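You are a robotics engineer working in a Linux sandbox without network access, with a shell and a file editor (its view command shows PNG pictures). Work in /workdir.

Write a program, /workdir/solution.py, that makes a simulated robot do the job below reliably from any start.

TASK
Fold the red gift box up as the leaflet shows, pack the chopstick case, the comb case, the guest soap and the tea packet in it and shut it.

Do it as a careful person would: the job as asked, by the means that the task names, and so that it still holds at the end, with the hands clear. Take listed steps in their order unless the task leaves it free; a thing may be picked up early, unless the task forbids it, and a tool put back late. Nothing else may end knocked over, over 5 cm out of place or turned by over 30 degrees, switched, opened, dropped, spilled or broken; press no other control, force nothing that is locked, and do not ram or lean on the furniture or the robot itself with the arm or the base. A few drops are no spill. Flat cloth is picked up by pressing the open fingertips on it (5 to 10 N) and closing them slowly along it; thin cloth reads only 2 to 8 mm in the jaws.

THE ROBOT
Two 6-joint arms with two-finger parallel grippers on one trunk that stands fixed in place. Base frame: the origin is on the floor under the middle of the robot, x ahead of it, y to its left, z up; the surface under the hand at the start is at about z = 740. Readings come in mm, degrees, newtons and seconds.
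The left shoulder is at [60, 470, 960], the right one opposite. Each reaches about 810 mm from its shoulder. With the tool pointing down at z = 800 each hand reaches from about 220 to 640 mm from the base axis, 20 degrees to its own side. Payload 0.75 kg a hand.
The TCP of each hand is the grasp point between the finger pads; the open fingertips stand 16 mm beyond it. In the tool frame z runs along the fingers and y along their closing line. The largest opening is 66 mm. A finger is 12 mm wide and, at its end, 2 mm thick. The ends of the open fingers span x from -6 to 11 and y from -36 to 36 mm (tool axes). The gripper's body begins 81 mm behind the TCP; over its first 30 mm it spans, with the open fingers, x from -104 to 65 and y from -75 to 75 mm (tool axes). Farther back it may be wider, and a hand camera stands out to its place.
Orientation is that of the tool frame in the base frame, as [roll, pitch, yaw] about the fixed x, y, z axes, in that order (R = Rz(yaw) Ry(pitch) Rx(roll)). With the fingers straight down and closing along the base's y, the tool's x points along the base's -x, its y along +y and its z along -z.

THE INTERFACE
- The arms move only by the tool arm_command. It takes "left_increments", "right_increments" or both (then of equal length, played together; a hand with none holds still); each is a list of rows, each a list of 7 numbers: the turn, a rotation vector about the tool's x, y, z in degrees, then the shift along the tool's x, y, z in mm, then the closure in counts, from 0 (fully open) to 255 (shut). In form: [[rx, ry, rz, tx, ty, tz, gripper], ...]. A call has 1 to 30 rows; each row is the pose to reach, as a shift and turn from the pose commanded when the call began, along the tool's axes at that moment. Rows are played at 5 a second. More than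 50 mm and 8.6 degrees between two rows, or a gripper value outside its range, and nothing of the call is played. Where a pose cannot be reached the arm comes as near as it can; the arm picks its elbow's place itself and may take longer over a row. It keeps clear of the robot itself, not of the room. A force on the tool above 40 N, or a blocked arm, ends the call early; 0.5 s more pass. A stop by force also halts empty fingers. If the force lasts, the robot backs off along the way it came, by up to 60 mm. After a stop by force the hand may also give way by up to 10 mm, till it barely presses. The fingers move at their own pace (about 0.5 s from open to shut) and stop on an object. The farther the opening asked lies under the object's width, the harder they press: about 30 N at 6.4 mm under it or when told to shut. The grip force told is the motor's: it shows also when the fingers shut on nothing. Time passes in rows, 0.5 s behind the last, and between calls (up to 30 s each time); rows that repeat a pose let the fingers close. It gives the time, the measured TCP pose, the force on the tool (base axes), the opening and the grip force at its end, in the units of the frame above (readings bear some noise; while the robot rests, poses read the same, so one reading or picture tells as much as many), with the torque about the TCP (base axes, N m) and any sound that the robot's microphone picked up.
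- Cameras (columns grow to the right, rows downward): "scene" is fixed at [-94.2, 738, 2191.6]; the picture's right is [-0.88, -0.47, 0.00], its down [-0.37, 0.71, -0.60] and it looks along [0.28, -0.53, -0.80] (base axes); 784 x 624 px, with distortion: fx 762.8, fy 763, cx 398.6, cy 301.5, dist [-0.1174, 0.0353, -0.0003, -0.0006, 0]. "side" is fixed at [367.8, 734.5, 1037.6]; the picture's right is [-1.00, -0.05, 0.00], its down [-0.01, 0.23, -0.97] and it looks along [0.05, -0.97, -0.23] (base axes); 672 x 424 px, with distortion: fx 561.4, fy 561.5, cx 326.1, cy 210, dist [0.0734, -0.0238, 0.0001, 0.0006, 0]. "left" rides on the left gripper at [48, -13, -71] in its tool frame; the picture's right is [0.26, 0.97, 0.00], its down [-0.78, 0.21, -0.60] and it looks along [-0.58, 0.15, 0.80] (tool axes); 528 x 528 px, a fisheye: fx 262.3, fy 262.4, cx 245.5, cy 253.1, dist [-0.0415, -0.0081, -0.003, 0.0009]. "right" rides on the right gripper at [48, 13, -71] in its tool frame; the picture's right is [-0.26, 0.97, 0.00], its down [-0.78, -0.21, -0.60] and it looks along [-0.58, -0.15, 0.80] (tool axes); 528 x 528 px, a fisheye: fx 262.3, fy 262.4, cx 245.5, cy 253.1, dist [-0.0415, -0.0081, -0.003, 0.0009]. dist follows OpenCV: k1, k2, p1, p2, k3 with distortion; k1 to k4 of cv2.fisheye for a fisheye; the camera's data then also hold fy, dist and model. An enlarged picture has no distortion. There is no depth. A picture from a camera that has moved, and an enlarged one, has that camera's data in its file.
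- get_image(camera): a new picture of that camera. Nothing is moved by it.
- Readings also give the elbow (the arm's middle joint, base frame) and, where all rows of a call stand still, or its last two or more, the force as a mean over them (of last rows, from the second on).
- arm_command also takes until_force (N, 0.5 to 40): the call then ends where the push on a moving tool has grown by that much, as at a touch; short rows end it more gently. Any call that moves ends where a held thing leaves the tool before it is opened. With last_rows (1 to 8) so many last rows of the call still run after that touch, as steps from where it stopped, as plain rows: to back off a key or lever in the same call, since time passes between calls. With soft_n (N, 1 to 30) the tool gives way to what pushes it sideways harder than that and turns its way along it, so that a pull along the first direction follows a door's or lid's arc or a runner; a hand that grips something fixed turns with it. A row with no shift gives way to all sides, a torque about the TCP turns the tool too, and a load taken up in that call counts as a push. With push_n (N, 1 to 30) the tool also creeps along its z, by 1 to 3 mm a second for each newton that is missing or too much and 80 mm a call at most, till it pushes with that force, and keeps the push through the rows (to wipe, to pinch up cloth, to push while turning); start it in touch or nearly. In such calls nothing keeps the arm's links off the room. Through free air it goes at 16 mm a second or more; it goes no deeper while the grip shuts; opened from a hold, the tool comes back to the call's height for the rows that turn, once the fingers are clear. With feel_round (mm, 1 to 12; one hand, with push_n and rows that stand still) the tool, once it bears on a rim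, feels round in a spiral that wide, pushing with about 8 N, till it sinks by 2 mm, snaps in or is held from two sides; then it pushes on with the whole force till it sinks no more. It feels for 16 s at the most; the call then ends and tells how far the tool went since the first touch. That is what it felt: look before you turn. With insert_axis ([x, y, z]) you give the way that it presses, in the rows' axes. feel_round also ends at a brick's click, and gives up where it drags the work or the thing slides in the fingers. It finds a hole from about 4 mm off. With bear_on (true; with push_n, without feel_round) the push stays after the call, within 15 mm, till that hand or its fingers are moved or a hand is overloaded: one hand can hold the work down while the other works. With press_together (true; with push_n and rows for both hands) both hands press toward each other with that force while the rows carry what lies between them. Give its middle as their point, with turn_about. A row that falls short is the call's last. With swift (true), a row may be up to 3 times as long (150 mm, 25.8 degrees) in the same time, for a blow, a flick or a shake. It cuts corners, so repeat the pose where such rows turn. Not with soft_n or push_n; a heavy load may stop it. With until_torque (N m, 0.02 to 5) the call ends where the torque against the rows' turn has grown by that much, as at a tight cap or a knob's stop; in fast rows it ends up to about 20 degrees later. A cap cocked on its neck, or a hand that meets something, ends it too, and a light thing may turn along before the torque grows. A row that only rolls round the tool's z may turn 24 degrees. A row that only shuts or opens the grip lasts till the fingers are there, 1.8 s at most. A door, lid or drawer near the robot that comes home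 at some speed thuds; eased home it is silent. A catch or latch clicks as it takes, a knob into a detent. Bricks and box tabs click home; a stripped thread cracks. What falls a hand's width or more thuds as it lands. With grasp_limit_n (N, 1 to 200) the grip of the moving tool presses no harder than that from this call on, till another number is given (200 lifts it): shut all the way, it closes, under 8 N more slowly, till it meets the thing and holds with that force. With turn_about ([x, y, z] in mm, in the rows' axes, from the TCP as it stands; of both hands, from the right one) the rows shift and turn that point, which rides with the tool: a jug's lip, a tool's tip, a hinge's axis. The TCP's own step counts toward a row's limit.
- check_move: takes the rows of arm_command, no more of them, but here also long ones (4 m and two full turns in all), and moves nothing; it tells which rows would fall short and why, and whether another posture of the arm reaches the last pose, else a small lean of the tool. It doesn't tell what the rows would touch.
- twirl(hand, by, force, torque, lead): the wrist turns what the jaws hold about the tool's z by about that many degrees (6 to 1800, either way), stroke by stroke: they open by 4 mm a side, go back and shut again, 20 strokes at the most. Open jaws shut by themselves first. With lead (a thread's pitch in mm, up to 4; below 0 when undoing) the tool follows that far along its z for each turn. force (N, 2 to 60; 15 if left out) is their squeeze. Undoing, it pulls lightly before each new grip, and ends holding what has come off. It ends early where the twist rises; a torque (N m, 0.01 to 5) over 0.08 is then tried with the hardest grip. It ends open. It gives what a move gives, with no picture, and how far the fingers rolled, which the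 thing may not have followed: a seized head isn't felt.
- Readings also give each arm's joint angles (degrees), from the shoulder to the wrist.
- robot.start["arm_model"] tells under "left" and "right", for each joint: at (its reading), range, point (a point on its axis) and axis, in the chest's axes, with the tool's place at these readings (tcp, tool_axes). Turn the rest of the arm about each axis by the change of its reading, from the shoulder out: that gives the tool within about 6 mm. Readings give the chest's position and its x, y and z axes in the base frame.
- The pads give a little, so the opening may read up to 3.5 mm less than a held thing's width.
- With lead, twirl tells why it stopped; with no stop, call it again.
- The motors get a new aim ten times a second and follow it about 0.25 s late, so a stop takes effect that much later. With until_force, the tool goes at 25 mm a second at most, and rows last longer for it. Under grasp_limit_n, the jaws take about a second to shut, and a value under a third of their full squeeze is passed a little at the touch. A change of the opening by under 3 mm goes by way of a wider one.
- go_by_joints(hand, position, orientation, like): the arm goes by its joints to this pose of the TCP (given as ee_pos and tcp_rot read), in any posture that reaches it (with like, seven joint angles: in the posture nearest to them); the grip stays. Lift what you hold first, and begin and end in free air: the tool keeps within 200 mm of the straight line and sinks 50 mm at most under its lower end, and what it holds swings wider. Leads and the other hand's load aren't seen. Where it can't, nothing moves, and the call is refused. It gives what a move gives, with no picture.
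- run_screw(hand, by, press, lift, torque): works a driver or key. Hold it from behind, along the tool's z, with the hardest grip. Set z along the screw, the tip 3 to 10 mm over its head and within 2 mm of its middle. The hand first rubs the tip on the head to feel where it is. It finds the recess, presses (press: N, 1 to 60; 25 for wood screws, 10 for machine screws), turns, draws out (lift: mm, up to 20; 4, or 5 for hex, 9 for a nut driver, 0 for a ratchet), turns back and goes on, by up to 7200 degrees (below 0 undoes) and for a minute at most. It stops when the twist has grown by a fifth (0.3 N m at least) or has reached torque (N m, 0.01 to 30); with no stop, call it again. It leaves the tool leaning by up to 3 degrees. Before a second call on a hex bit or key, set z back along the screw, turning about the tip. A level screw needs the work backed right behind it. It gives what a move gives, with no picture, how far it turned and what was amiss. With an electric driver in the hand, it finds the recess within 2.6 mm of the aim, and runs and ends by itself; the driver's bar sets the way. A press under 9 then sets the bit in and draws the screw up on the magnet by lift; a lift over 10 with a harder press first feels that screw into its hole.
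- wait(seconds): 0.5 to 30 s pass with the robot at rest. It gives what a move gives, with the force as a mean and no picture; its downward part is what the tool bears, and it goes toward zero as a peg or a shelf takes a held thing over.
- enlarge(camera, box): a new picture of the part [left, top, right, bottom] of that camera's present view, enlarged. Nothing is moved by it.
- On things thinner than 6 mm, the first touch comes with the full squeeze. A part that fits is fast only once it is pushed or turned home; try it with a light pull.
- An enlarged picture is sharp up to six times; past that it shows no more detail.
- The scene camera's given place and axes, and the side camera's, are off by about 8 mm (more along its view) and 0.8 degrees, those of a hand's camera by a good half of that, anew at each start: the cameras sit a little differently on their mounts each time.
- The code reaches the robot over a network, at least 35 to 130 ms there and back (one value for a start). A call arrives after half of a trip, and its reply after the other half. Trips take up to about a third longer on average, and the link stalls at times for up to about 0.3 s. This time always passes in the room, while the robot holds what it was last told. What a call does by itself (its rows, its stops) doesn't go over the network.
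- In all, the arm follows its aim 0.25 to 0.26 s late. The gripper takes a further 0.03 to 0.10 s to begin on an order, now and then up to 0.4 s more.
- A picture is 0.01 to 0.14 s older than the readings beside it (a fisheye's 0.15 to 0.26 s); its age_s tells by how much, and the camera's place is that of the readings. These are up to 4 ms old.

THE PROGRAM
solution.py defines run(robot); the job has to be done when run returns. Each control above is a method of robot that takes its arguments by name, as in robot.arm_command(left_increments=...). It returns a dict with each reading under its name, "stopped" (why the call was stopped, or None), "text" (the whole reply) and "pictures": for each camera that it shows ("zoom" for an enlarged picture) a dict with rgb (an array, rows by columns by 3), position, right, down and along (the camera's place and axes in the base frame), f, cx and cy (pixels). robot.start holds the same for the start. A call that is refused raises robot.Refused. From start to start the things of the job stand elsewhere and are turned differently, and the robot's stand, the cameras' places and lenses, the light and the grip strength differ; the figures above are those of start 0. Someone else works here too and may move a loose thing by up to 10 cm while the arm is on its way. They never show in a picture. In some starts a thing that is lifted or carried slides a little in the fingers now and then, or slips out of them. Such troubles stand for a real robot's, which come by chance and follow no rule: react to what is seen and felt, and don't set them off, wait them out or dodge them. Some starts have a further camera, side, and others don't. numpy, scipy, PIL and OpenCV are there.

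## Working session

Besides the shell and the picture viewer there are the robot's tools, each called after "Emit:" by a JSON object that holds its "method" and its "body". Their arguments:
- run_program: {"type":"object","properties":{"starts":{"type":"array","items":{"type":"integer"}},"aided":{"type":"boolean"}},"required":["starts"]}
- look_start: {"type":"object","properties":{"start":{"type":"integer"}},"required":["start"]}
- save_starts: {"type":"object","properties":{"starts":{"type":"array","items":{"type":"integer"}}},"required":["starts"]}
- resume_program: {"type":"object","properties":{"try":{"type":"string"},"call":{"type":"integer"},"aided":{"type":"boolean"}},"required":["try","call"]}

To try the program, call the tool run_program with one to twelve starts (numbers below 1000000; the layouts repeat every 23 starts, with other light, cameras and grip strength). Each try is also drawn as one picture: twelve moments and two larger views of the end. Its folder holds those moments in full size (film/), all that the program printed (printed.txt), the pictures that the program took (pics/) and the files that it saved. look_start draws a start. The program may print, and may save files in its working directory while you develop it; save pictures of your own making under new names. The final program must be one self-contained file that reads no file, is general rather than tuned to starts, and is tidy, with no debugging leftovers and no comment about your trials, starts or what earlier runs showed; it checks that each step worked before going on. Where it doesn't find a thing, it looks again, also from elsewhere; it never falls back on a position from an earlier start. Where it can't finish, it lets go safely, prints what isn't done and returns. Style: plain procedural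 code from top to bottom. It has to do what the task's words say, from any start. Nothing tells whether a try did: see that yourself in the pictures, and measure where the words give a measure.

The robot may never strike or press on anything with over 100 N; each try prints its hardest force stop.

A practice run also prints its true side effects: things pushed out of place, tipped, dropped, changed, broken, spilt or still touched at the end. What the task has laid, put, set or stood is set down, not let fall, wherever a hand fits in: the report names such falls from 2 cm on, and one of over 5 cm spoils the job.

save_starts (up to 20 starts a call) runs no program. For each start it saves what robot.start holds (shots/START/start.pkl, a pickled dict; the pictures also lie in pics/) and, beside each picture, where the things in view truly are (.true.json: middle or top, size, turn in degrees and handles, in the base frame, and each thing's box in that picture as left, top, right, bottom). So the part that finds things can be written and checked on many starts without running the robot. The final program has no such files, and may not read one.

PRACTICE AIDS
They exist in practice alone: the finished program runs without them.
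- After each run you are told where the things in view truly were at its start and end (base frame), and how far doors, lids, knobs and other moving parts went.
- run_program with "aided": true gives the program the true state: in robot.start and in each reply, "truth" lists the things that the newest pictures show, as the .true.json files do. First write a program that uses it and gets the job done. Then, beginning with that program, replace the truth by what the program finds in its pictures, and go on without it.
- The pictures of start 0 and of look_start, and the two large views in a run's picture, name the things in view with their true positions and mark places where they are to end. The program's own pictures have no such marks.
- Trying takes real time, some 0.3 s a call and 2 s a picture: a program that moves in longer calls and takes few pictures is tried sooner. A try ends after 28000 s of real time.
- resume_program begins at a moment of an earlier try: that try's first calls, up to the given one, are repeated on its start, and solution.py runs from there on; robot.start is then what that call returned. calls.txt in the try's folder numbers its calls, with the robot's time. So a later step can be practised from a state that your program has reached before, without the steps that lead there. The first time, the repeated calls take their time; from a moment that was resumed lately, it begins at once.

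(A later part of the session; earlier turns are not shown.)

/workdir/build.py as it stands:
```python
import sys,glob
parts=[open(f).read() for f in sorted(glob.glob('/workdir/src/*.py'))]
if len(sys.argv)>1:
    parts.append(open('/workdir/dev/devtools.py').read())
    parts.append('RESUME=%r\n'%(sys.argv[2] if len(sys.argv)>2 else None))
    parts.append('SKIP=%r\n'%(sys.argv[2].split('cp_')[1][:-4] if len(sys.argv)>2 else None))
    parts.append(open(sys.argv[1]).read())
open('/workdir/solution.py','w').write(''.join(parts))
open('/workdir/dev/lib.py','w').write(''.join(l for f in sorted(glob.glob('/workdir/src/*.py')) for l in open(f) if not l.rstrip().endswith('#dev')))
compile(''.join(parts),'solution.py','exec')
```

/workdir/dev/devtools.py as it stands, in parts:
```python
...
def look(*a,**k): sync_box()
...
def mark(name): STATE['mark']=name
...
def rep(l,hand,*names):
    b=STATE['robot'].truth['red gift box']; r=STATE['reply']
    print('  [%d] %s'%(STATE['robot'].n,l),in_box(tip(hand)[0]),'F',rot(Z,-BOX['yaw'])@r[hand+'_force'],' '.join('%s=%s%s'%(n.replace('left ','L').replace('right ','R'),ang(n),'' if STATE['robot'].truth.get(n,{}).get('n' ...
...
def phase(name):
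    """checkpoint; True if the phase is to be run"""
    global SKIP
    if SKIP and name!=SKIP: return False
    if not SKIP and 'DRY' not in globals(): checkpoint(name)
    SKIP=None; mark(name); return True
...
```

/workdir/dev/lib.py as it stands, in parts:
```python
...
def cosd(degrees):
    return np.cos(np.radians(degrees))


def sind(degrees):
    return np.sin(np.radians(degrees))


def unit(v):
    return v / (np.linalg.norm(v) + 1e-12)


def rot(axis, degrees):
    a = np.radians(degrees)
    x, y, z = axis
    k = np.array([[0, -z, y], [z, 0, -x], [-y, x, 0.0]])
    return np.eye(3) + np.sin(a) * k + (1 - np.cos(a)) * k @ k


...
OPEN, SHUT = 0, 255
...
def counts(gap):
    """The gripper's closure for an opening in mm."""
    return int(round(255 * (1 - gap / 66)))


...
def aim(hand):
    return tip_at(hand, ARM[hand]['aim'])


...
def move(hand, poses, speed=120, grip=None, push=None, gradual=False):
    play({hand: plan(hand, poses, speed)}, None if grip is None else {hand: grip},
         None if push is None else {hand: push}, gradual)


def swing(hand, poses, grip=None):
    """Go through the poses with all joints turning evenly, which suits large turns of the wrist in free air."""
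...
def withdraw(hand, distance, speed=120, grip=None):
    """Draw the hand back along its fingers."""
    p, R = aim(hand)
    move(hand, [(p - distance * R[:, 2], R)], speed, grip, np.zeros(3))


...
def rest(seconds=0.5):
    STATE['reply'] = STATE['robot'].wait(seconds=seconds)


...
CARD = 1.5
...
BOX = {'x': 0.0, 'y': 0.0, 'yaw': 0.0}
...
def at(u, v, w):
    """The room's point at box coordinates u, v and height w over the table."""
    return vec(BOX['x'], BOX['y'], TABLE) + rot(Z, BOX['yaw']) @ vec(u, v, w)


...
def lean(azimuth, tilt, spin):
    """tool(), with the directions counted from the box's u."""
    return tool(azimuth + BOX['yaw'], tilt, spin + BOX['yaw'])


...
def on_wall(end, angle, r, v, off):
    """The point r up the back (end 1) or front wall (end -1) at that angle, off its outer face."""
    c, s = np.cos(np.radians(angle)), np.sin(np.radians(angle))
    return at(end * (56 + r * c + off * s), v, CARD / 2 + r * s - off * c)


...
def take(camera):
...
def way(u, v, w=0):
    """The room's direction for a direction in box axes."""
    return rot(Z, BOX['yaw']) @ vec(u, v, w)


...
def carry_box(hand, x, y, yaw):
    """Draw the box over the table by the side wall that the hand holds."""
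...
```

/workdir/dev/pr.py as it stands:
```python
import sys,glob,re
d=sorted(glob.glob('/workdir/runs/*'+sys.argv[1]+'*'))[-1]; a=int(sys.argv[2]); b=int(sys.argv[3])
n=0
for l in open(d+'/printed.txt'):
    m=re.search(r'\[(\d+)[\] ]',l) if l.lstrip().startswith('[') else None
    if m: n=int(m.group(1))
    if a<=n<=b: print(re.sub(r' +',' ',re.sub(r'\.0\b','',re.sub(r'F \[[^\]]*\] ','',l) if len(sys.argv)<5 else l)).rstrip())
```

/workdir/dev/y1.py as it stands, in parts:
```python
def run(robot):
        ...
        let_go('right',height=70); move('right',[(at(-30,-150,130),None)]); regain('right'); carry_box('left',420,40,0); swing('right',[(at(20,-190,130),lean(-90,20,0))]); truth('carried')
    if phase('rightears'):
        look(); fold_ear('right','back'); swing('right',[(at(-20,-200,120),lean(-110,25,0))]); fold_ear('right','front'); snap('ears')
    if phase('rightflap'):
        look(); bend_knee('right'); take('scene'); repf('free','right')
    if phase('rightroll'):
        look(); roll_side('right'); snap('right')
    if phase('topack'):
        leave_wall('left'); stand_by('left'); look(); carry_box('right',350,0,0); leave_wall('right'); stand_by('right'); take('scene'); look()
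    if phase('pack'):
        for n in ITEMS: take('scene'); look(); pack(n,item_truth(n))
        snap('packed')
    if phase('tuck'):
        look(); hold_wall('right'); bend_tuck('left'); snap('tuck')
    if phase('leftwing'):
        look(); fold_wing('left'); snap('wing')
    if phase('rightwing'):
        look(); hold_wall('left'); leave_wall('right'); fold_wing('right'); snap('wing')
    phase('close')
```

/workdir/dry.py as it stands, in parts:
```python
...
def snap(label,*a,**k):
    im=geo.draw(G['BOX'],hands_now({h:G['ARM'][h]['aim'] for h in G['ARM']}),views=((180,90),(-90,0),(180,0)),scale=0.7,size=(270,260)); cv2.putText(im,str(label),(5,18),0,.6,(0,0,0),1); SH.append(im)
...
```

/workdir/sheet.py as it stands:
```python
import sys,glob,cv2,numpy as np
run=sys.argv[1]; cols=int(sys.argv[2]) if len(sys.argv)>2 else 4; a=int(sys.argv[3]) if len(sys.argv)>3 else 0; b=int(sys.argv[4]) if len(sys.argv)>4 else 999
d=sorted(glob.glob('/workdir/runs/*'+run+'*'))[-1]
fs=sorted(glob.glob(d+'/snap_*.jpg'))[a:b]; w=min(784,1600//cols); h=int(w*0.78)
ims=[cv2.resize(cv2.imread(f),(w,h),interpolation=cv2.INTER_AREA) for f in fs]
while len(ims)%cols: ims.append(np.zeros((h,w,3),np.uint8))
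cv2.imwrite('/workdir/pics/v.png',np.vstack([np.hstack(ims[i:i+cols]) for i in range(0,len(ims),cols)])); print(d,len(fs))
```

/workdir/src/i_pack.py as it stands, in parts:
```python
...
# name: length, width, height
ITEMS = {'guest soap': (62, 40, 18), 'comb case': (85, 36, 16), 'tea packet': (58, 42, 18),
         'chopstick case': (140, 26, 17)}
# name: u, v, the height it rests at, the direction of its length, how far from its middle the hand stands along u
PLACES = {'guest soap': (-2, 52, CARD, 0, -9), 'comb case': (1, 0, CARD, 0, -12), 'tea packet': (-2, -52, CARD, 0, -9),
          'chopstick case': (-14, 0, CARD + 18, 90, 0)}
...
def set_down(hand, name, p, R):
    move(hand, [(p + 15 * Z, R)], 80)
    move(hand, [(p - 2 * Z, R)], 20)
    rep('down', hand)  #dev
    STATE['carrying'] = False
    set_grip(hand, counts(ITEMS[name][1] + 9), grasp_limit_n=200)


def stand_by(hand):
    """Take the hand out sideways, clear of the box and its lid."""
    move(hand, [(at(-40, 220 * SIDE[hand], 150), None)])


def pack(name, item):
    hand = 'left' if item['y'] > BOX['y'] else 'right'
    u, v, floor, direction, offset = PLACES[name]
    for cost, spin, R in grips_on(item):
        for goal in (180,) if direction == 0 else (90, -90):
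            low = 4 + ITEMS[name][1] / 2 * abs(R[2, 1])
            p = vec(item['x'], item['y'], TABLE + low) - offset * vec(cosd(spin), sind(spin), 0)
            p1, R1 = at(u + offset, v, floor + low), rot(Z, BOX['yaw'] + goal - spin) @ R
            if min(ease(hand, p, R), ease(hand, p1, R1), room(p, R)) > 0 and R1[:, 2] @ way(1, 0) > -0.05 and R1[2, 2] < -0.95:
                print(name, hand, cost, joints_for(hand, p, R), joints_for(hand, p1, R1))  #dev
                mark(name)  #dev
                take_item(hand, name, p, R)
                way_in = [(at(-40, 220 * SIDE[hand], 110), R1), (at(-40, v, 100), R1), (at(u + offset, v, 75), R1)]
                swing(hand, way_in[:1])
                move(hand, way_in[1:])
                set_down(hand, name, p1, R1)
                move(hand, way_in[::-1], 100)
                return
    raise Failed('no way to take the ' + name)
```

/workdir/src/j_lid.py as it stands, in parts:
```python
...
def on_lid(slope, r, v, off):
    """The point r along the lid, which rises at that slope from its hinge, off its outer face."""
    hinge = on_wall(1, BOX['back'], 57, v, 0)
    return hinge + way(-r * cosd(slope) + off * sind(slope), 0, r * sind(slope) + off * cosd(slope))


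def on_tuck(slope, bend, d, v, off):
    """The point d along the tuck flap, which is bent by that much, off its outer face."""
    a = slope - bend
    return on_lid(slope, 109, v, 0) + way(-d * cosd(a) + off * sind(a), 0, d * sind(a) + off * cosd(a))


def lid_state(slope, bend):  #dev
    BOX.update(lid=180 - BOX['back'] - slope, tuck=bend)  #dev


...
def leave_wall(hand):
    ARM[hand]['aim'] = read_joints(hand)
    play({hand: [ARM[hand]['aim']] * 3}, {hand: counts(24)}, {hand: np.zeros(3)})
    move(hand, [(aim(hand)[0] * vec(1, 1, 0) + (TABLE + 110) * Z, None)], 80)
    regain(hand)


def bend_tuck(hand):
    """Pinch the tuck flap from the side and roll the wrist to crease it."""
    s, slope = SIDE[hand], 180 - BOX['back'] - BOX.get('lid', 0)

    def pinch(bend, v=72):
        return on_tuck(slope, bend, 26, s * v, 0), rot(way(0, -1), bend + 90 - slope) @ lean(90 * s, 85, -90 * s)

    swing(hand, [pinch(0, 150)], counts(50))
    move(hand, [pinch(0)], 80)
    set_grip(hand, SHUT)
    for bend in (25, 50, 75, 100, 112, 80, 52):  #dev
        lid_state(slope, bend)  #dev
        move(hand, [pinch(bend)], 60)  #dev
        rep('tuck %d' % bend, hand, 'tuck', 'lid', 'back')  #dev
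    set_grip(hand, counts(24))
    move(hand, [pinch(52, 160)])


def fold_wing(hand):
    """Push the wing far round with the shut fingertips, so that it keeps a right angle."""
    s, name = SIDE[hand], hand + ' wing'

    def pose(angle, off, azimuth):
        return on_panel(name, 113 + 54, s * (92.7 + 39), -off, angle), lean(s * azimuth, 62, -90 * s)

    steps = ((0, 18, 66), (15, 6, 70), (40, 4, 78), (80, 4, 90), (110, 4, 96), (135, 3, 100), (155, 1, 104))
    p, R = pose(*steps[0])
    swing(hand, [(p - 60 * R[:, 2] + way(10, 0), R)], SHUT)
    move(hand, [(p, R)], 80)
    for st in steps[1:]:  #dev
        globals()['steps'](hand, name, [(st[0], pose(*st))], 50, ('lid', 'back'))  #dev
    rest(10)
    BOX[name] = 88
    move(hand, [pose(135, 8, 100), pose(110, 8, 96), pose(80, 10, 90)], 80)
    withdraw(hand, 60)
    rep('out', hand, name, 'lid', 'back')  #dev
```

```bash
cd /workdir; sed -i 's/@ lean(90 \* s, 85, -90 \* s)/@ lean(90 * s, 90, 90 * s)/' src/j_lid.py; python3 build.py dev/y1.py /workdir/runs/051_start9/cp_topack.pkl && python3 dry.py 9 f 2>&1| tail -32
```

```text
dry ok, time 231
topack Lfp/table:7 Lfm/table:7 Rfp/table:10 Rfp/back:-12 Rfp/lid:-17 Rfp/rightwing:-2 Rfm/table:10 Rfm/back:-12 Rfm/lid:-17 Rrail/lid:-4 Rrail/rightwing:-4 Rwrist/lid:-10 Rwrist/tuck:-6 Rwrist/rightwing:-4 Rfish/lid:-19 Rfp/rightinner:-10 Rfish/rightwing:-14 Rfp/rightbackear:-8 Rfp/rightouter:-9 Rfp/righttop:-13 Rfp/rightfrontear:-7 Rfm/righttop:-4 Rfm/rightinner:-5 Rfm/rightfrontear:-1 Rfm/rightbackear:0 Rfm/rightouter:0
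guest soap Lfm/table:2 Lfp/table:6 Lfp/leftwing:1 Lfm/leftwing:-3 Lfp/base:5 Lfm/base:1 Lfm/leftfrontear:-9 Lfm/leftbackear:-1 Lfm/leftouter:-9 Lfm/lefttop:-13 Lfm/leftinner:-13  !! left SH 62 ELBOW 29
comb case Rfp/table:3 Rfm/table:3 Rfp/base:2 Rfm/base:2  !! right PITCH 26
tea packet Rfm/table:3 Rfp/table:3 Rfp/base:2 Rfm/base:2 Rfp/rightfrontear:-2 Rfp/rightbackear:2 Rfp/rightouter:-2 Rfp/righttop:-6 Rfp/rightinner:-6
chopstick case Lfp/post1:11 Lfp/table:4 Lfm/table:4 Lrail/lid:5
tuck Rfp/rightfrontear:-3 Rfp/rightouter:-3 Rfp/righttop:-2 Rfm/rightfrontear:1 Rfm/rightouter:2 Rfm/righttop:-2 Rfm/rightinner:-3 Ldummy/post1:16 Ldummy/post2:-2 Lfp/tuck:-6 Lfm/tuck:-6 Ldummy/board:13 Lfp/leftwing:-9
leftwing Ldummy/board:-7 Lrail/board:-19 Lwrist/board:2 Lfp/board:12
left wing 15 Lrail/board:-5 Lwrist/board:15 Lfm/leftwing:4
left wing 40 Lfp/leftwing:2 Lfm/leftwing:1 Lrail/board:19
left wing 80 Lfp/leftwing:1 Lfm/leftwing:0
left wing 110 Lfp/leftwing:1 Lfm/leftwing:1
left wing 135 Lfp/leftwing:0 Lfm/leftwing:1
left wing 155 Lfp/leftwing:-27 Lfm/leftwing:-17
rightwing Lfish/leftwing:3 Lfp/leftfrontear:1 Lfp/leftouter:2 Lfp/lefttop:-2 Lfp/leftinner:-3 Lfm/leftfrontear:-3 Lfm/leftouter:-3 Lfm/lefttop:-2 Lfm/leftinner:2 Rrail/tuck:-17 Rfm/rightwing:-2
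right wing 15 Lfish/leftwing:3 Rfp/rightwing:4 Rfm/rightwing:5
right wing 40 Lfish/leftwing:3 Rfm/rightwing:2 Rfp/rightwing:1
right wing 80 Lfish/leftwing:3 Rfp/rightwing:0 Rfm/rightwing:1
right wing 110 Lfish/leftwing:3 Rfp/rightwing:1 Rfm/rightwing:1
right wing 135 Lfish/leftwing:3 Rfp/rightwing:1 Rfm/rightwing:0
right wing 155 Lfish/leftwing:3 Rfp/rightwing:-17 Rfm/rightwing:-27
```

```bash
cd /workdir; python3 - <<'E'
s=open('src/i_pack.py').read()
s=s.replace("""PLACES = {'guest soap': (-2, 52, CARD, 0, -9), 'comb case': (1, 0, CARD, 0, -12), 'tea packet': (-2, -52, CARD, 0, -9),""","""PLACES = {'guest soap': (-2, 52, CARD, 0, -9), 'tea packet': (-2, -52, CARD, 0, -9), 'comb case': (1, 0, CARD, 0, -12),""")
s=s.replace("""'comb case': (85, 36, 16), 'tea packet': (58, 42, 18),""","""'tea packet': (58, 42, 18), 'comb case': (85, 36, 16),""")
s=s.replace("""            p1, R1 = at(u + offset, v, floor + low), rot(Z, BOX['yaw'] + goal - spin) @ R
""","""            p1 = at(u + offset, v, floor + low + abs(v) / 20)
            R1 = rot(way(1, 0), 8 * np.sign(v)) @ rot(Z, BOX['yaw'] + goal - spin) @ R
""")
s=s.replace("low = 4 +","low = 5 +").replace("counts(ITEMS[name][1] + 9)","counts(ITEMS[name][1] + 6)")
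s=s.replace("(at(u + offset, v, 75), R1)]","(p1 - 65 * R1[:, 2], R1)]").replace("move(hand, [(p + 15 * Z, R)], 80)","move(hand, [(p - 15 * R[:, 2], R)], 80)")
s=s.replace("(at(-40, v, 100), R1)","(at(-40, 0.8 * v, 105), R1)")
open('src/i_pack.py','w').write(s)
s=open('src/j_lid.py').read()
s=s.replace("on_tuck(slope, bend, 26,","on_tuck(slope, bend, 30,")
open('src/j_lid.py','w').write(s)
s=open('dev/y1.py').read()
s=s.replace("carry_box('right',350,0,0)","carry_box('right',345,-45,0)").replace("leave_wall('right'); fold_wing","leave_wall('right'); stand_by('right'); fold_wing")
open('dev/y1.py','w').write(s)
E
python3 build.py dev/y1.py /workdir/runs/051_start9/cp_topack.pkl && python3 dry.py 9 f 2>&1| tail -22 | sed 's/[LR]f[pm]\/[a-z]*ear:-*[0-9]*//g'
```

```text
dry ok, time 234
topack Lfp/table:7 Lfm/table:7 Rfp/table:10 Rfp/back:-19 Rfp/lid:-24 Rfm/table:10 Rfm/back:-19 Rfm/lid:-24 Rrail/lid:-11 Rrail/rightwing:-4 Rwrist/lid:-18 Rwrist/tuck:-14 Rfish/lid:-25 Rfish/rightwing:-6  Rfp/rightouter:-11 Rfp/righttop:-10 Rfp/rightinner:-9  Rfm/rightinner:-5  Rfm/rightouter:0 Rfm/righttop:-4
guest soap Lfm/table:3 Lfp/table:8 Lfp/leftwing:-1  Lfm/leftouter:2 Lfm/lefttop:-2 Lfm/leftinner:-3  !! left SH 61 ELBOW 29
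tea packet Rfp/table:5 Rfm/table:4 Rfp/righttop:5 Rfp/rightinner:4 Rfm/base:2
comb case Rfp/table:4 Rfm/table:4 Rfp/base:3 Rfm/base:3  !! right PITCH 26
chopstick case Lfp/post1:11 Lfp/table:5 Lfm/table:5 Lrail/lid:5
tuck  Rfp/rightouter:-3 Rfp/righttop:-2 Rfp/rightinner:2  Rfm/rightouter:2 Rfm/righttop:-2 Rfm/rightinner:-3 Lfp/tuck:-6 Lfm/tuck:-5 Lfp/leftwing:-9
leftwing Ldummy/board:-3 Lrail/board:-11 Lwrist/board:6 Lfp/board:15
left wing 15 Lwrist/board:19 Lfp/leftwing:5 Lfm/leftwing:4
left wing 40 Lfp/leftwing:2 Lfm/leftwing:1
left wing 80 Lfp/leftwing:1 Lfm/leftwing:0
left wing 110 Lfp/leftwing:1 Lfm/leftwing:1
left wing 135 Lfp/leftwing:0 Lfm/leftwing:1
left wing 155 Lfp/leftwing:-27 Lfm/leftwing:-17
rightwing Lfish/leftwing:3  Lfp/lefttop:-2 Lfp/leftinner:-3  Lfm/leftouter:-3 Lfm/lefttop:-2 Lfm/leftinner:2
right wing 15 Lfish/leftwing:3 Rfp/rightwing:4 Rfm/rightwing:5
right wing 40 Lfish/leftwing:3 Rfp/rightwing:1 Rfm/rightwing:2
right wing 80 Lfish/leftwing:3 Rfp/rightwing:0 Rfm/rightwing:1
right wing 110 Lfish/leftwing:3 Rfp/rightwing:1 Rfm/rightwing:1
right wing 135 Lfish/leftwing:3 Rfp/rightwing:1 Rfm/rightwing:0
right wing 155 Lfish/leftwing:3 Rfp/rightwing:-17 Rfm/rightwing:-27
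```

```bash
cd /workdir; sed -i 's/swing(hand, \[pinch(0, 150)\], counts(50))/swing(hand, [pinch(0, 170)], counts(50))/; s/swing(hand, \[(p - 60 \* R\[:, 2\] + way(10, 0), R)\], SHUT)/swing(hand, [(p + way(0, 40 * s, 50), R)], SHUT)/; s/((0, 18, 66), (15, 6, 70), (40, 4, 78)/((0, 16, 74), (15, 6, 76), (40, 4, 80)/' src/j_lid.py; python3 build.py dev/y1.py /workdir/runs/051_start9/cp_topack.pkl && python3 dry.py 9 f 2>&1| grep -E "^(tuck|leftwing)"
```

```text
tuck Rfp/rightfrontear:-3 Rfp/rightouter:-3 Rfp/righttop:-2 Rfp/rightinner:2 Rfm/rightfrontear:1 Rfm/rightouter:2 Rfm/righttop:-2 Rfm/rightinner:-3 Ldummy/post2:2 Lfp/tuck:-6 Lfm/tuck:-5 Lfp/leftwing:-9
leftwing Ldummy/board:9
```

Emit:
{"method": "resume_program", "body": {"try": "051_start9", "call": 289, "aided": true}}

```text
start 9: the program ran to its end; ended at 809 s after 118 calls; force stops 0; side effects: gift box left side is still touched; gift box left inner is still touched; picture: runs/052_start9/film.png
truly, at the start (base frame, mm): red gift box middle [362.0, -110.0, 741.0], turned -92.0 degrees; chopstick case middle [322.0, 215.0, 748.0], turned -45.0 degrees; red gift box inside top [366.0, -110.0, 742.0], turned -92.0 degrees; comb case middle [309.0, -510.0, 748.0], turned -144.0 degrees; guest soap middle [538.0, 106.0, 749.0], turned 88.0 degrees; tea packet middle [552.0, -375.0, 749.0], turned 98.0 degrees; red gift box right inner wall middle [357.0, -300.0, 741.0], turned to 0.0 degrees (shut 90.0, open 0.0); red gift box right wall top middle [358.0, -270.0, 741.0], turned to 0.0 degrees (shut 90.0, open 0.0); red gift box left front ear middle [283.0, 15.0, 741.0], turned to -0.0 degrees (shut 90.0, open 0.0); red gift box right outer wall middle [359.0, -239.0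, 741.0], turned to 0.0 degrees (shut 90.0, open 0.0); red gift box left outer wall middle [366.0, 20.0, 741.0], turned to 0.0 degrees (shut 90.0, open 0.0); red gift box left wall top middle [367.0, 51.0, 741.0], turned to 0.0 degrees (shut 90.0, open 0.0); red gift box right back ear middle [442.0, -235.0, 741.0], turned to 0.0 degrees (shut 90.0, open 0.0); red gift box left inner wall middle [367.0, 81.0, 741.0], turned to 0.0 degrees (shut 90.0, open 0.0); red gift box right front ear middle [276.0, -230.0, 741.0], turned to -0.0 degrees (shut 90.0, open 0.0); red gift box front wall middle [278.0, -107.0, 741.0], turned to 0.0 degrees (shut 90.0, open 0.0)
truly, at the end (base frame, mm): red gift box middle [343.0, -41.0, 741.0], turned -86.0 degrees; chopstick case middle [330.0, -41.0, 768.0], turned 94.0 degrees; red gift box inside top [347.0, -41.0, 742.0], turned -86.0 degrees; comb case middle [342.0, -39.0, 750.0], turned -177.0 degrees; guest soap middle [360.0, 9.0, 751.0], turned -8.0 degrees; tea packet middle [349.0, -94.0, 751.0], turned -174.0 degrees; red gift box left front ear middle [303.0, 55.0, 770.0], turned to 89.6 degrees (shut 90.0, open 0.0); red gift box left wall top middle [336.0, 57.0, 798.0], turned to 91.3 degrees (shut 90.0, open 0.0); red gift box left inner wall middle [336.0, 55.0, 770.0], turned to 89.2 degrees (shut 90.0, open 0.0); red gift box left outer wall middle [336.0, 59.0, 770.0], turned to 90.0 degrees (shut 90.0, open 0.0); red gift box left back ear middle [370.0, 59.0, 770.0], turned to 89.6 degrees (shut 90.0, open 0.0); red gift box right lid wing middle [395.0, -129.0, 856.0], turned to 92.4 degrees (shut 90.0, open 0.0); red gift box left lid wing middle [382.0, 54.0, 856.0], turned to 89.9 degrees (shut 90.0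, open 0.0); red gift box front wall middle [285.0, -45.0, 769.0], turned to 85.4 degrees (shut 90.0, open 0.0); red gift box right wall top middle [350.0, -140.0, 798.0], turned to 90.7 degrees (shut 90.0, open 0.0); red gift box back wall middle [401.0, -37.0, 770.0], turned to 85.3 degrees (shut 90.0, open 0.0)
truly, parts that move: red gift box right inner wall turns from 90 (shut) to 0 (open) degrees: 0 at the start, 0 to 105.6 on the way, 89.6 at the end; red gift box right wall top turns from 90 (shut) to 0 (open) degrees: 0 at the start, 0 to 117.8 on the way, 90.7 at the end; red gift box left front ear turns from 90 (shut) to 0 (open) degrees: -0 at the start, -0 to 99.1 on the way, 89.6 at the end; red gift box right outer wall turns from 90 (shut) to 0 (open) degrees: 0 at the start, 0 to 90.1 on the way, 89.5 at the end; red gift box left outer wall turns from 90 (shut) to 0 (open) degrees: 0 at the start, 0 to 91 on the way, 90 at the end; red gift box left wall top turns from 90 (shut) to 0 (open) degrees: 0 at the start, 0 to 99.4 on the way, 91.3 at the end; red gift box right back ear turns from 90 (shut) to 0 (open) degrees: 0 at the start, -1 to 150.7 on the way, 89.5 at the end; red gift box left inner wall turns from 90 (shut) to 0 (open) degrees: 0 at the start, 0 to 107.5 on the way, 89.2 at the end
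1? [342.0, -39.0, 741.0] 4.0 0 gap 0.7
[376 743s] tuck | ([342.0, -39.0, 741.0], 4.0, 0) back=85 front=85 Lbackear=90? Lfrontear=90? Linner=90? Louter=90? Ltop=90? Rbackear=90 Rfrontear=90 Rinner=90 Router=90 Rtop=90 tuck=50?
CHECKPOINT leftwing 376
  [379] left wing 15 [ 62.2 133.  111.5] F [ 9.8 -3.8 -7.5] Lwing=6.4 lid=1.4? back=85.0? [342.0, -39.0, 741.0] 4.0 0 gap 0.0
  [380] left wing 40 [ 48.4 128.2 112.8] F [ 9.  -3.7 -5.8] Lwing=17.8 lid=1.4? back=85.0? [342.0, -39.0, 741.0] 4.0 0 gap 0.0
  [381] left wing 80 [ 34.8 107.4 113.6] F [ 8.3 -3.3 -6.4] Lwing=60.3 lid=1.4? back=85.0? [341.0, -39.0, 741.0] 4.0 0 gap 0.0
  [382] left wing 110 [ 30.4  85.5 112.9] F [-3.   4.8  3.6] Lwing=111.0 lid=1.4? back=85.0? [341.0, -39.0, 741.0] 4.0 0 gap 0.0
  [383] left wing 135 [ 33.5  70.5 110.4] F [-4.2  6.3  3.1] Lwing=132.2 lid=0.2 back=85.0? [341.0, -39.0, 741.0] 4.0 0 gap 0.0
  [384] left wing 155 [ 44.2  59.2 110.3] F [-4.7  6.9  2.9] Lwing=149.7 lid=-3.1 back=85.0? [341.0, -39.0, 741.0] 4.0 0 gap 0.0
  [387] out [ 29.8 162.8 142.5] F [ 6.1 -5.  -5.3] Lwing=90.0 lid=-3.1? back=85.3 [342.0, -39.0, 741.0] 4.0 0 gap 0.0
[388 770s] wing | ([342.0, -39.0, 741.0], 4.0, 0) back=85 front=85 Lbackear=90? Lfrontear=90? Linner=90? Louter=90? Ltop=90 Lwing=90 lid=-3? Rbackear=90 Rfrontear=90 Rinner=90 Router=90 Rtop=90 tuck=50?
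CHECKPOINT rightwing 388
  [398] right wing 15 [  66.  -131.7  110.7] F [ 9.2  0.9 -4.6] Rwing=3.7 lid=-1.4? back=85.3? [343.0, -41.0, 741.0] 4.0 0 gap 0.1
  [399] right wing 40 [  51.4 -128.4  113.2] F [ 9.9  0.8 -6. ] Rwing=15.4 lid=-1.4? back=85.3? [343.0, -41.0, 741.0] 4.0 0 gap 0.1
  [400] right wing 80 [  36.5 -106.8  115.2] F [ 8.   0.6 -5.7] Rwing=70.8 lid=-1.4? back=85.3? [342.0, -41.0, 741.0] 4.0 0 gap 0.1
  [401] right wing 110 [ 31.8 -85.  115.7] F [ 7.9  2.4 -5.6] Rwing=115.5 lid=2.3 back=85.3? [342.0, -41.0, 741.0] 4.0 0 gap 0.1
  [402] right wing 135 [ 37.4 -68.1 114.9] F [-5.2 -4.3  2.6] Rwing=138.4 lid=-0.4 back=85.3? [342.0, -41.0, 741.0] 4.0 0 gap 0.1
  [403] right wing 155 [ 48.3 -58.1 113.7] F [-4.2 -4.   3.3] Rwing=154.6 lid=-3.1 back=85.3? [342.0, -41.0, 741.0] 4.0 0 gap 0.1
  [406] out [  32.2 -161.1  141. ] F [ 6.9  2.4 -6.1] Rwing=92.4 lid=-3.1? back=85.3 [343.0, -41.0, 741.0] 4.0 0 gap 0.1
[407 809s] wing | ([343.0, -41.0, 741.0], 4.0, 0) back=85 front=85 Lbackear=90 Lfrontear=90 Linner=89 Louter=90 Ltop=91 Lwing=90 lid=-3? Rbackear=90? Rfrontear=90? Rinner=90? Router=90? Rtop=91 Rwing=92 tuck=50?
CHECKPOINT close 407
```

```bash
cd /workdir; python3 dev/pr.py 052 289 377 | cut -c1-200; python3 sheet.py 052_start9 2
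```

```text
 [304] took [182.4 150.3 10.6] [350, -46, 741] -2 0 gap 39.7
 [310] down [-7.1 49.6 15.6] [337, -42, 741] 6 0 gap 39.7
tea packet right 0 [ 14.1 47.3 75.2 -4.8 60.3 -84.3] [ 57.7 44.7 80. -10.2 64.7 -122.9]
 [318] took [ 191.3 -339.4 7.4] [342, -37, 741] 3 0 gap 40.4
 [324] down [ -9.6 -50.8 10.5] [342, -37, 741] 3 0 gap 40.4
comb case right 0 [ -8.8 14.8 141.7 -4.8 26.3 134.7] [ 59.2 47.8 73.8 -4.8 61.2 -124.3]
 [334] took [ -69.5 -476.3 2.8] [342, -37, 741] 3 0 gap 34.8
 [342] down [-11.6 0.1 7.9] [342, -37, 741] 3 0 gap 34.8
chopstick case left 0 [-45.2 26.4 116.8 0.5 35.5 -0.5] [ -62.9 58.3 48.1 0.5 72.3 -157.2]
 [350] took [ -2. 257.6 4. ] [342, -41, 741] 4 0 gap 25.5
 [356] down [-13.3 1.2 24.4] [342, -41, 741] 4 0 gap 25.5
[359 715s] packed | ([342, -41, 741], 4, 0) back=85? front=85? Lbackear=90? Lfrontear=90 Linner=90 Louter=90 Ltop=90 Rbackear=90? Rfrontear=90 Rinner=92 Router=90 Rtop=89
CHECKPOINT tuck 359
 [367] tuck 25 [ 62.3 70.9 191.6] tuck=22.4 lid=0.1 back=85.1? [342, -39, 741] 4 0 gap 0.8
 [368] tuck 50 [ 50.2 70.6 186.2] tuck=46.5 lid=1.1 back=85.1? [342, -39, 741] 4 0 gap 0.8
 [369] tuck 75 [ 41.4 70.1 176.9] tuck=70.9 lid=2.1 back=85.1? [342, -39, 742] 4 0 gap 0.8
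 [370] tuck 100 [ 39.1 71. 164.3] tuck=96.2 lid=2.2 back=85.1? [342, -39, 741] 4 0 gap 0.7
 [371] tuck 112 [ 40.6 71. 158.4] tuck=108.7 lid=1.8 back=85.1? [342, -39, 741] 4 0 gap 0.7
 [372] tuck 80 [ 43.3 71.2 173. ] tuck=78.5 lid=0.5 back=85.1? [342, -39, 741] 4 0 gap 0.7
 [373] tuck 52 [ 48.2 71.2 184.6] tuck=49.5 lid=1.5 back=85.1? [342, -39, 741] 4 0 gap 0.7
[376 743s] tuck | ([342, -39, 741], 4, 0) back=85 front=85 Lbackear=90? Lfrontear=90? Linner=90? Louter=90? Ltop=90? Rbackear=90 Rfrontear=90 Rinner=90 Router=90 Rtop=90 tuck=50?
CHECKPOINT leftwing 376
/workdir/runs/052_start9 4
```

View /workdir/pics/v.png

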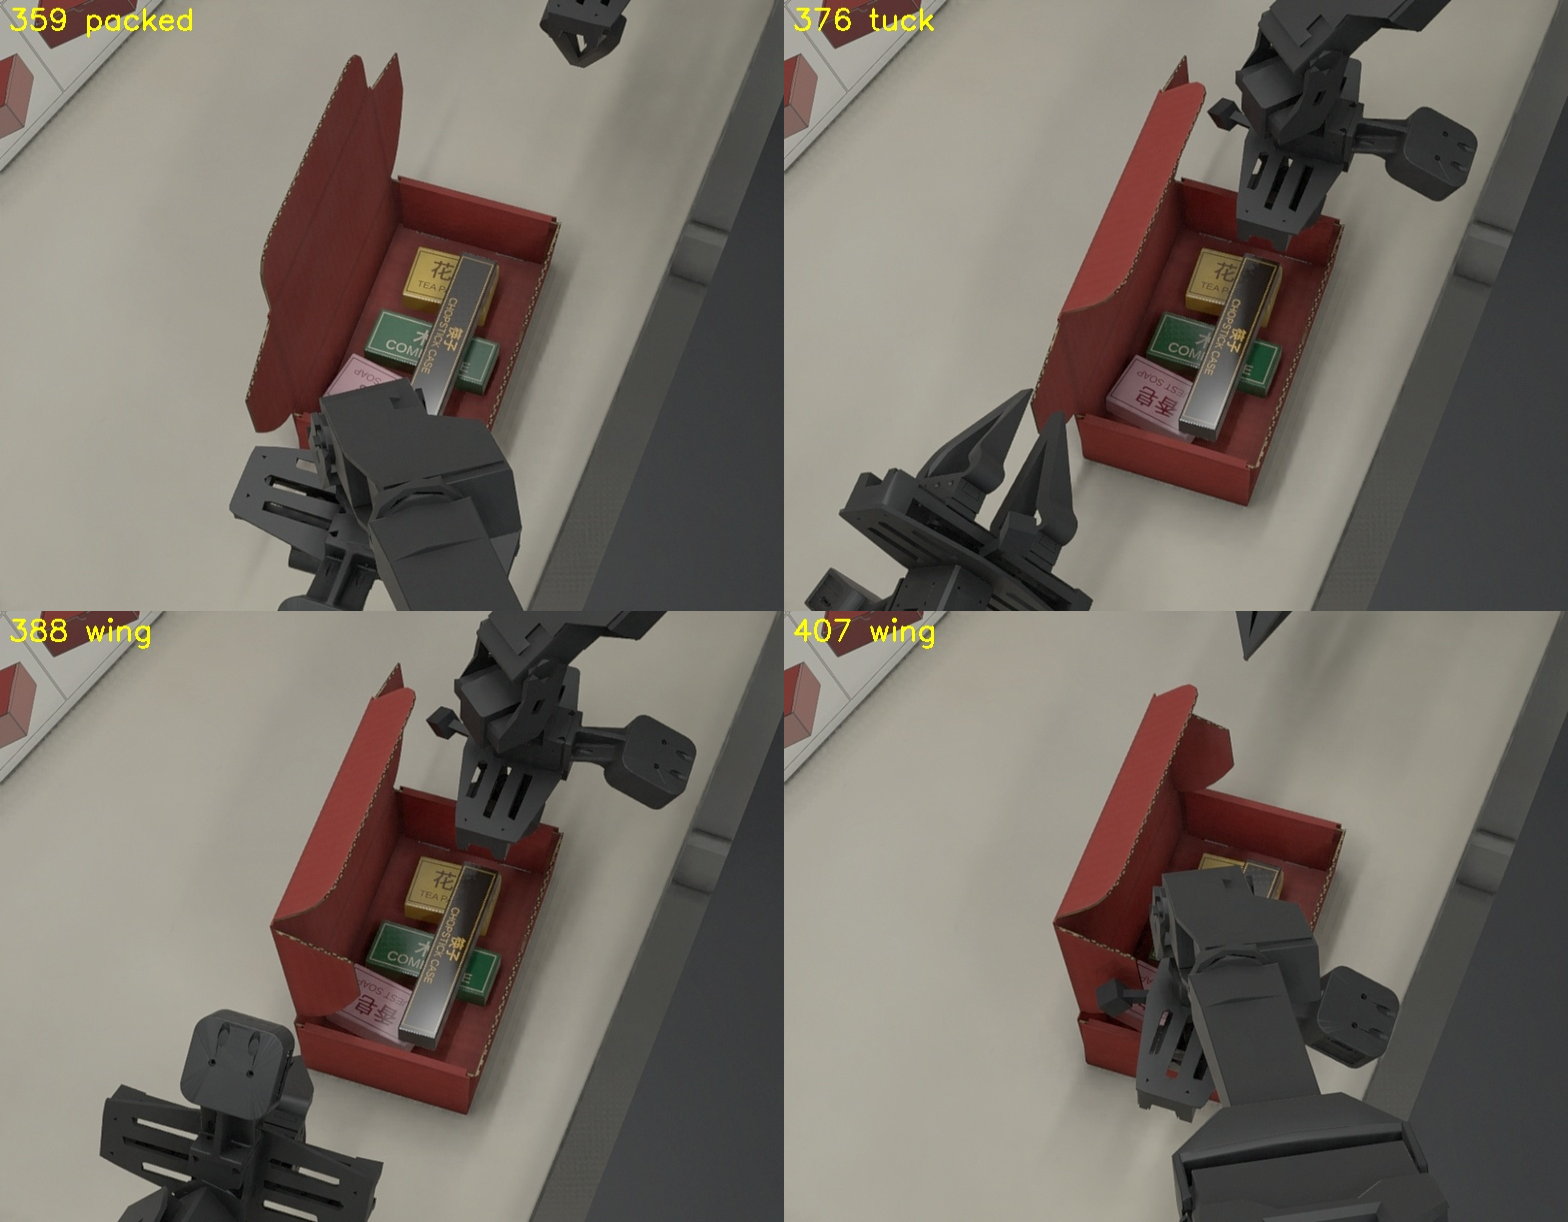

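```bash
cd /workdir; cat >> src/j_lid.py <<'E'


def steer(slope, bend, gap):
    """The open left hand over the lid's corner: its front finger on the tuck flap, the other just above the lid."""
    front = on_tuck(slope, bend, 30, 0, 1.5)
    forward = max(0, np.degrees(np.arcsin(34 / gap)) - slope)
    R = rot(way(0, -1), forward) @ lean(90, 15, 90)
    return front + gap / 2 * way(cosd(forward), 0, sind(forward)), R


def back_the_box():
    """Set the right fingertips behind the back wall, so that the box cannot slide away."""
    wrist = way(0.52, -0.42, 0.744)
    across = unit(np.cross(wrist, way(1, 0)))
    R = np.stack([np.cross(across, -wrist), across, -wrist], 1)
    if R[:, 0] @ way(1, 0) > 0:
        R = R @ rot(Z, 180)
    p = on_wall(1, BOX['back'], 33, 0, 5)
    swing('right', [(p + way(50, -140, 60), R)], counts(46))
    move('right', [(p + way(25, 0, 15), R)])
    move('right', [(p, R)], 25)


def shut_lid():
    def go(slope, bend, gap):  #dev
        lid_state(slope, bend); mark('steer %d' % slope)  #dev
        move('left', [steer(slope, bend, gap)], 30, counts(gap), gradual=True)  #dev
        rep('steer %d %d' % (slope, bend), 'left', 'lid', 'tuck', 'left wing', 'right wing', 'back', 'front')  #dev

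    slope = 180 - BOX['back'] - BOX['lid']
    p, R = steer(slope, 48, 66)
    swing('left', [(p + way(-20, 150, 50), R)], OPEN)
    move('left', [(p + way(8, 0, 45), R), (p + way(5, 0, 10), R)])
    for step in ((slope, 50, 66), (slope - 6, 70, 66), (84, 88, 66), (72, 94, 66), (60, 96, 66)):
        go(*step)
    snap('60')  #dev
    look()
    mark('backstop')  #dev
    back_the_box()
    for step in ((50, 97, 66), (40, 98, 66), (32, 99, 60), (26, 99, 54), (21, 97, 50), (17, 93, 50)):
        go(*step)
    snap('17')  #dev
    R = rot(way(0, 1), 8) @ lean(90, 15, 90)
    for slope in (14, 8, 3, -1):
        lid_state(slope, 85); mark('press')  #dev
        move('left', [(on_lid(slope, 70, 0, 2) + 25 * way(-cosd(8), 0, sind(8)), R)], 20)
        rep('press %d' % slope, 'left', 'lid', 'tuck', 'left wing', 'right wing', 'back', 'front')  #dev
    rest(20)
    snap('pressed')  #dev
    move('left', [(aim('left')[0] + 60 * Z, None)], 30)
    withdraw('right', 60)
E
python3 - <<'E'
s=open('/workdir/dev/y1.py').read()
s=s.replace("    phase('close')","""    if phase('close'):
        BOX['tuck']=50; leave_wall('left'); stand_by('left'); stand_by('right'); take('scene'); look(); shut_lid(); snap('free'); stand_by('left'); stand_by('right')
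        for k in range(3): rest(20); take('scene'); rep('after','left','lid','tuck','left wing','right wing','back','front')
        snap('end')""")
open('/workdir/dev/y1.py','w').write(s)
E
python3 build.py dev/y1.py /workdir/runs/052_start9/cp_close.pkl && python3 dry.py 9 f 2>&1| tail -22
```

```text
close Lfish/leftwing:1
Traceback (most recent call last):
  File "/workdir/dry.py", line 61, in <module>
    try: G['run'](f); print('dry ok, time',round(f.t))
         ~~~~~~~~^^^
  File "/workdir/solution.py", line 1244, in run
    BOX['tuck']=50; leave_wall('left'); stand_by('left'); stand_by('right'); take('scene'); look(); shut_lid(); snap('free'); stand_by('left'); stand_by('right')
                                                                                                    ~~~~~~~~^^
  File "/workdir/solution.py", line 1093, in shut_lid
    move('left', [(p + way(8, 0, 45), R), (p + way(5, 0, 10), R)])
    ~~~~^^^^^^^^^^^^^^^^^^^^^^^^^^^^^^^^^^^^^^^^^^^^^^^^^^^^^^^^^^
  File "/workdir/solution.py", line 284, in move
    play({hand: plan(hand, poses, speed)}, None if grip is None else {hand: grip},
                ~~~~^^^^^^^^^^^^^^^^^^^^
  File "/workdir/solution.py", line 202, in plan
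    raise Failed('the %s hand cannot reach %s' % (hand, np.round(p1)))
<run_path>.Failed: the left hand cannot reach [440. -32. 974.]
```

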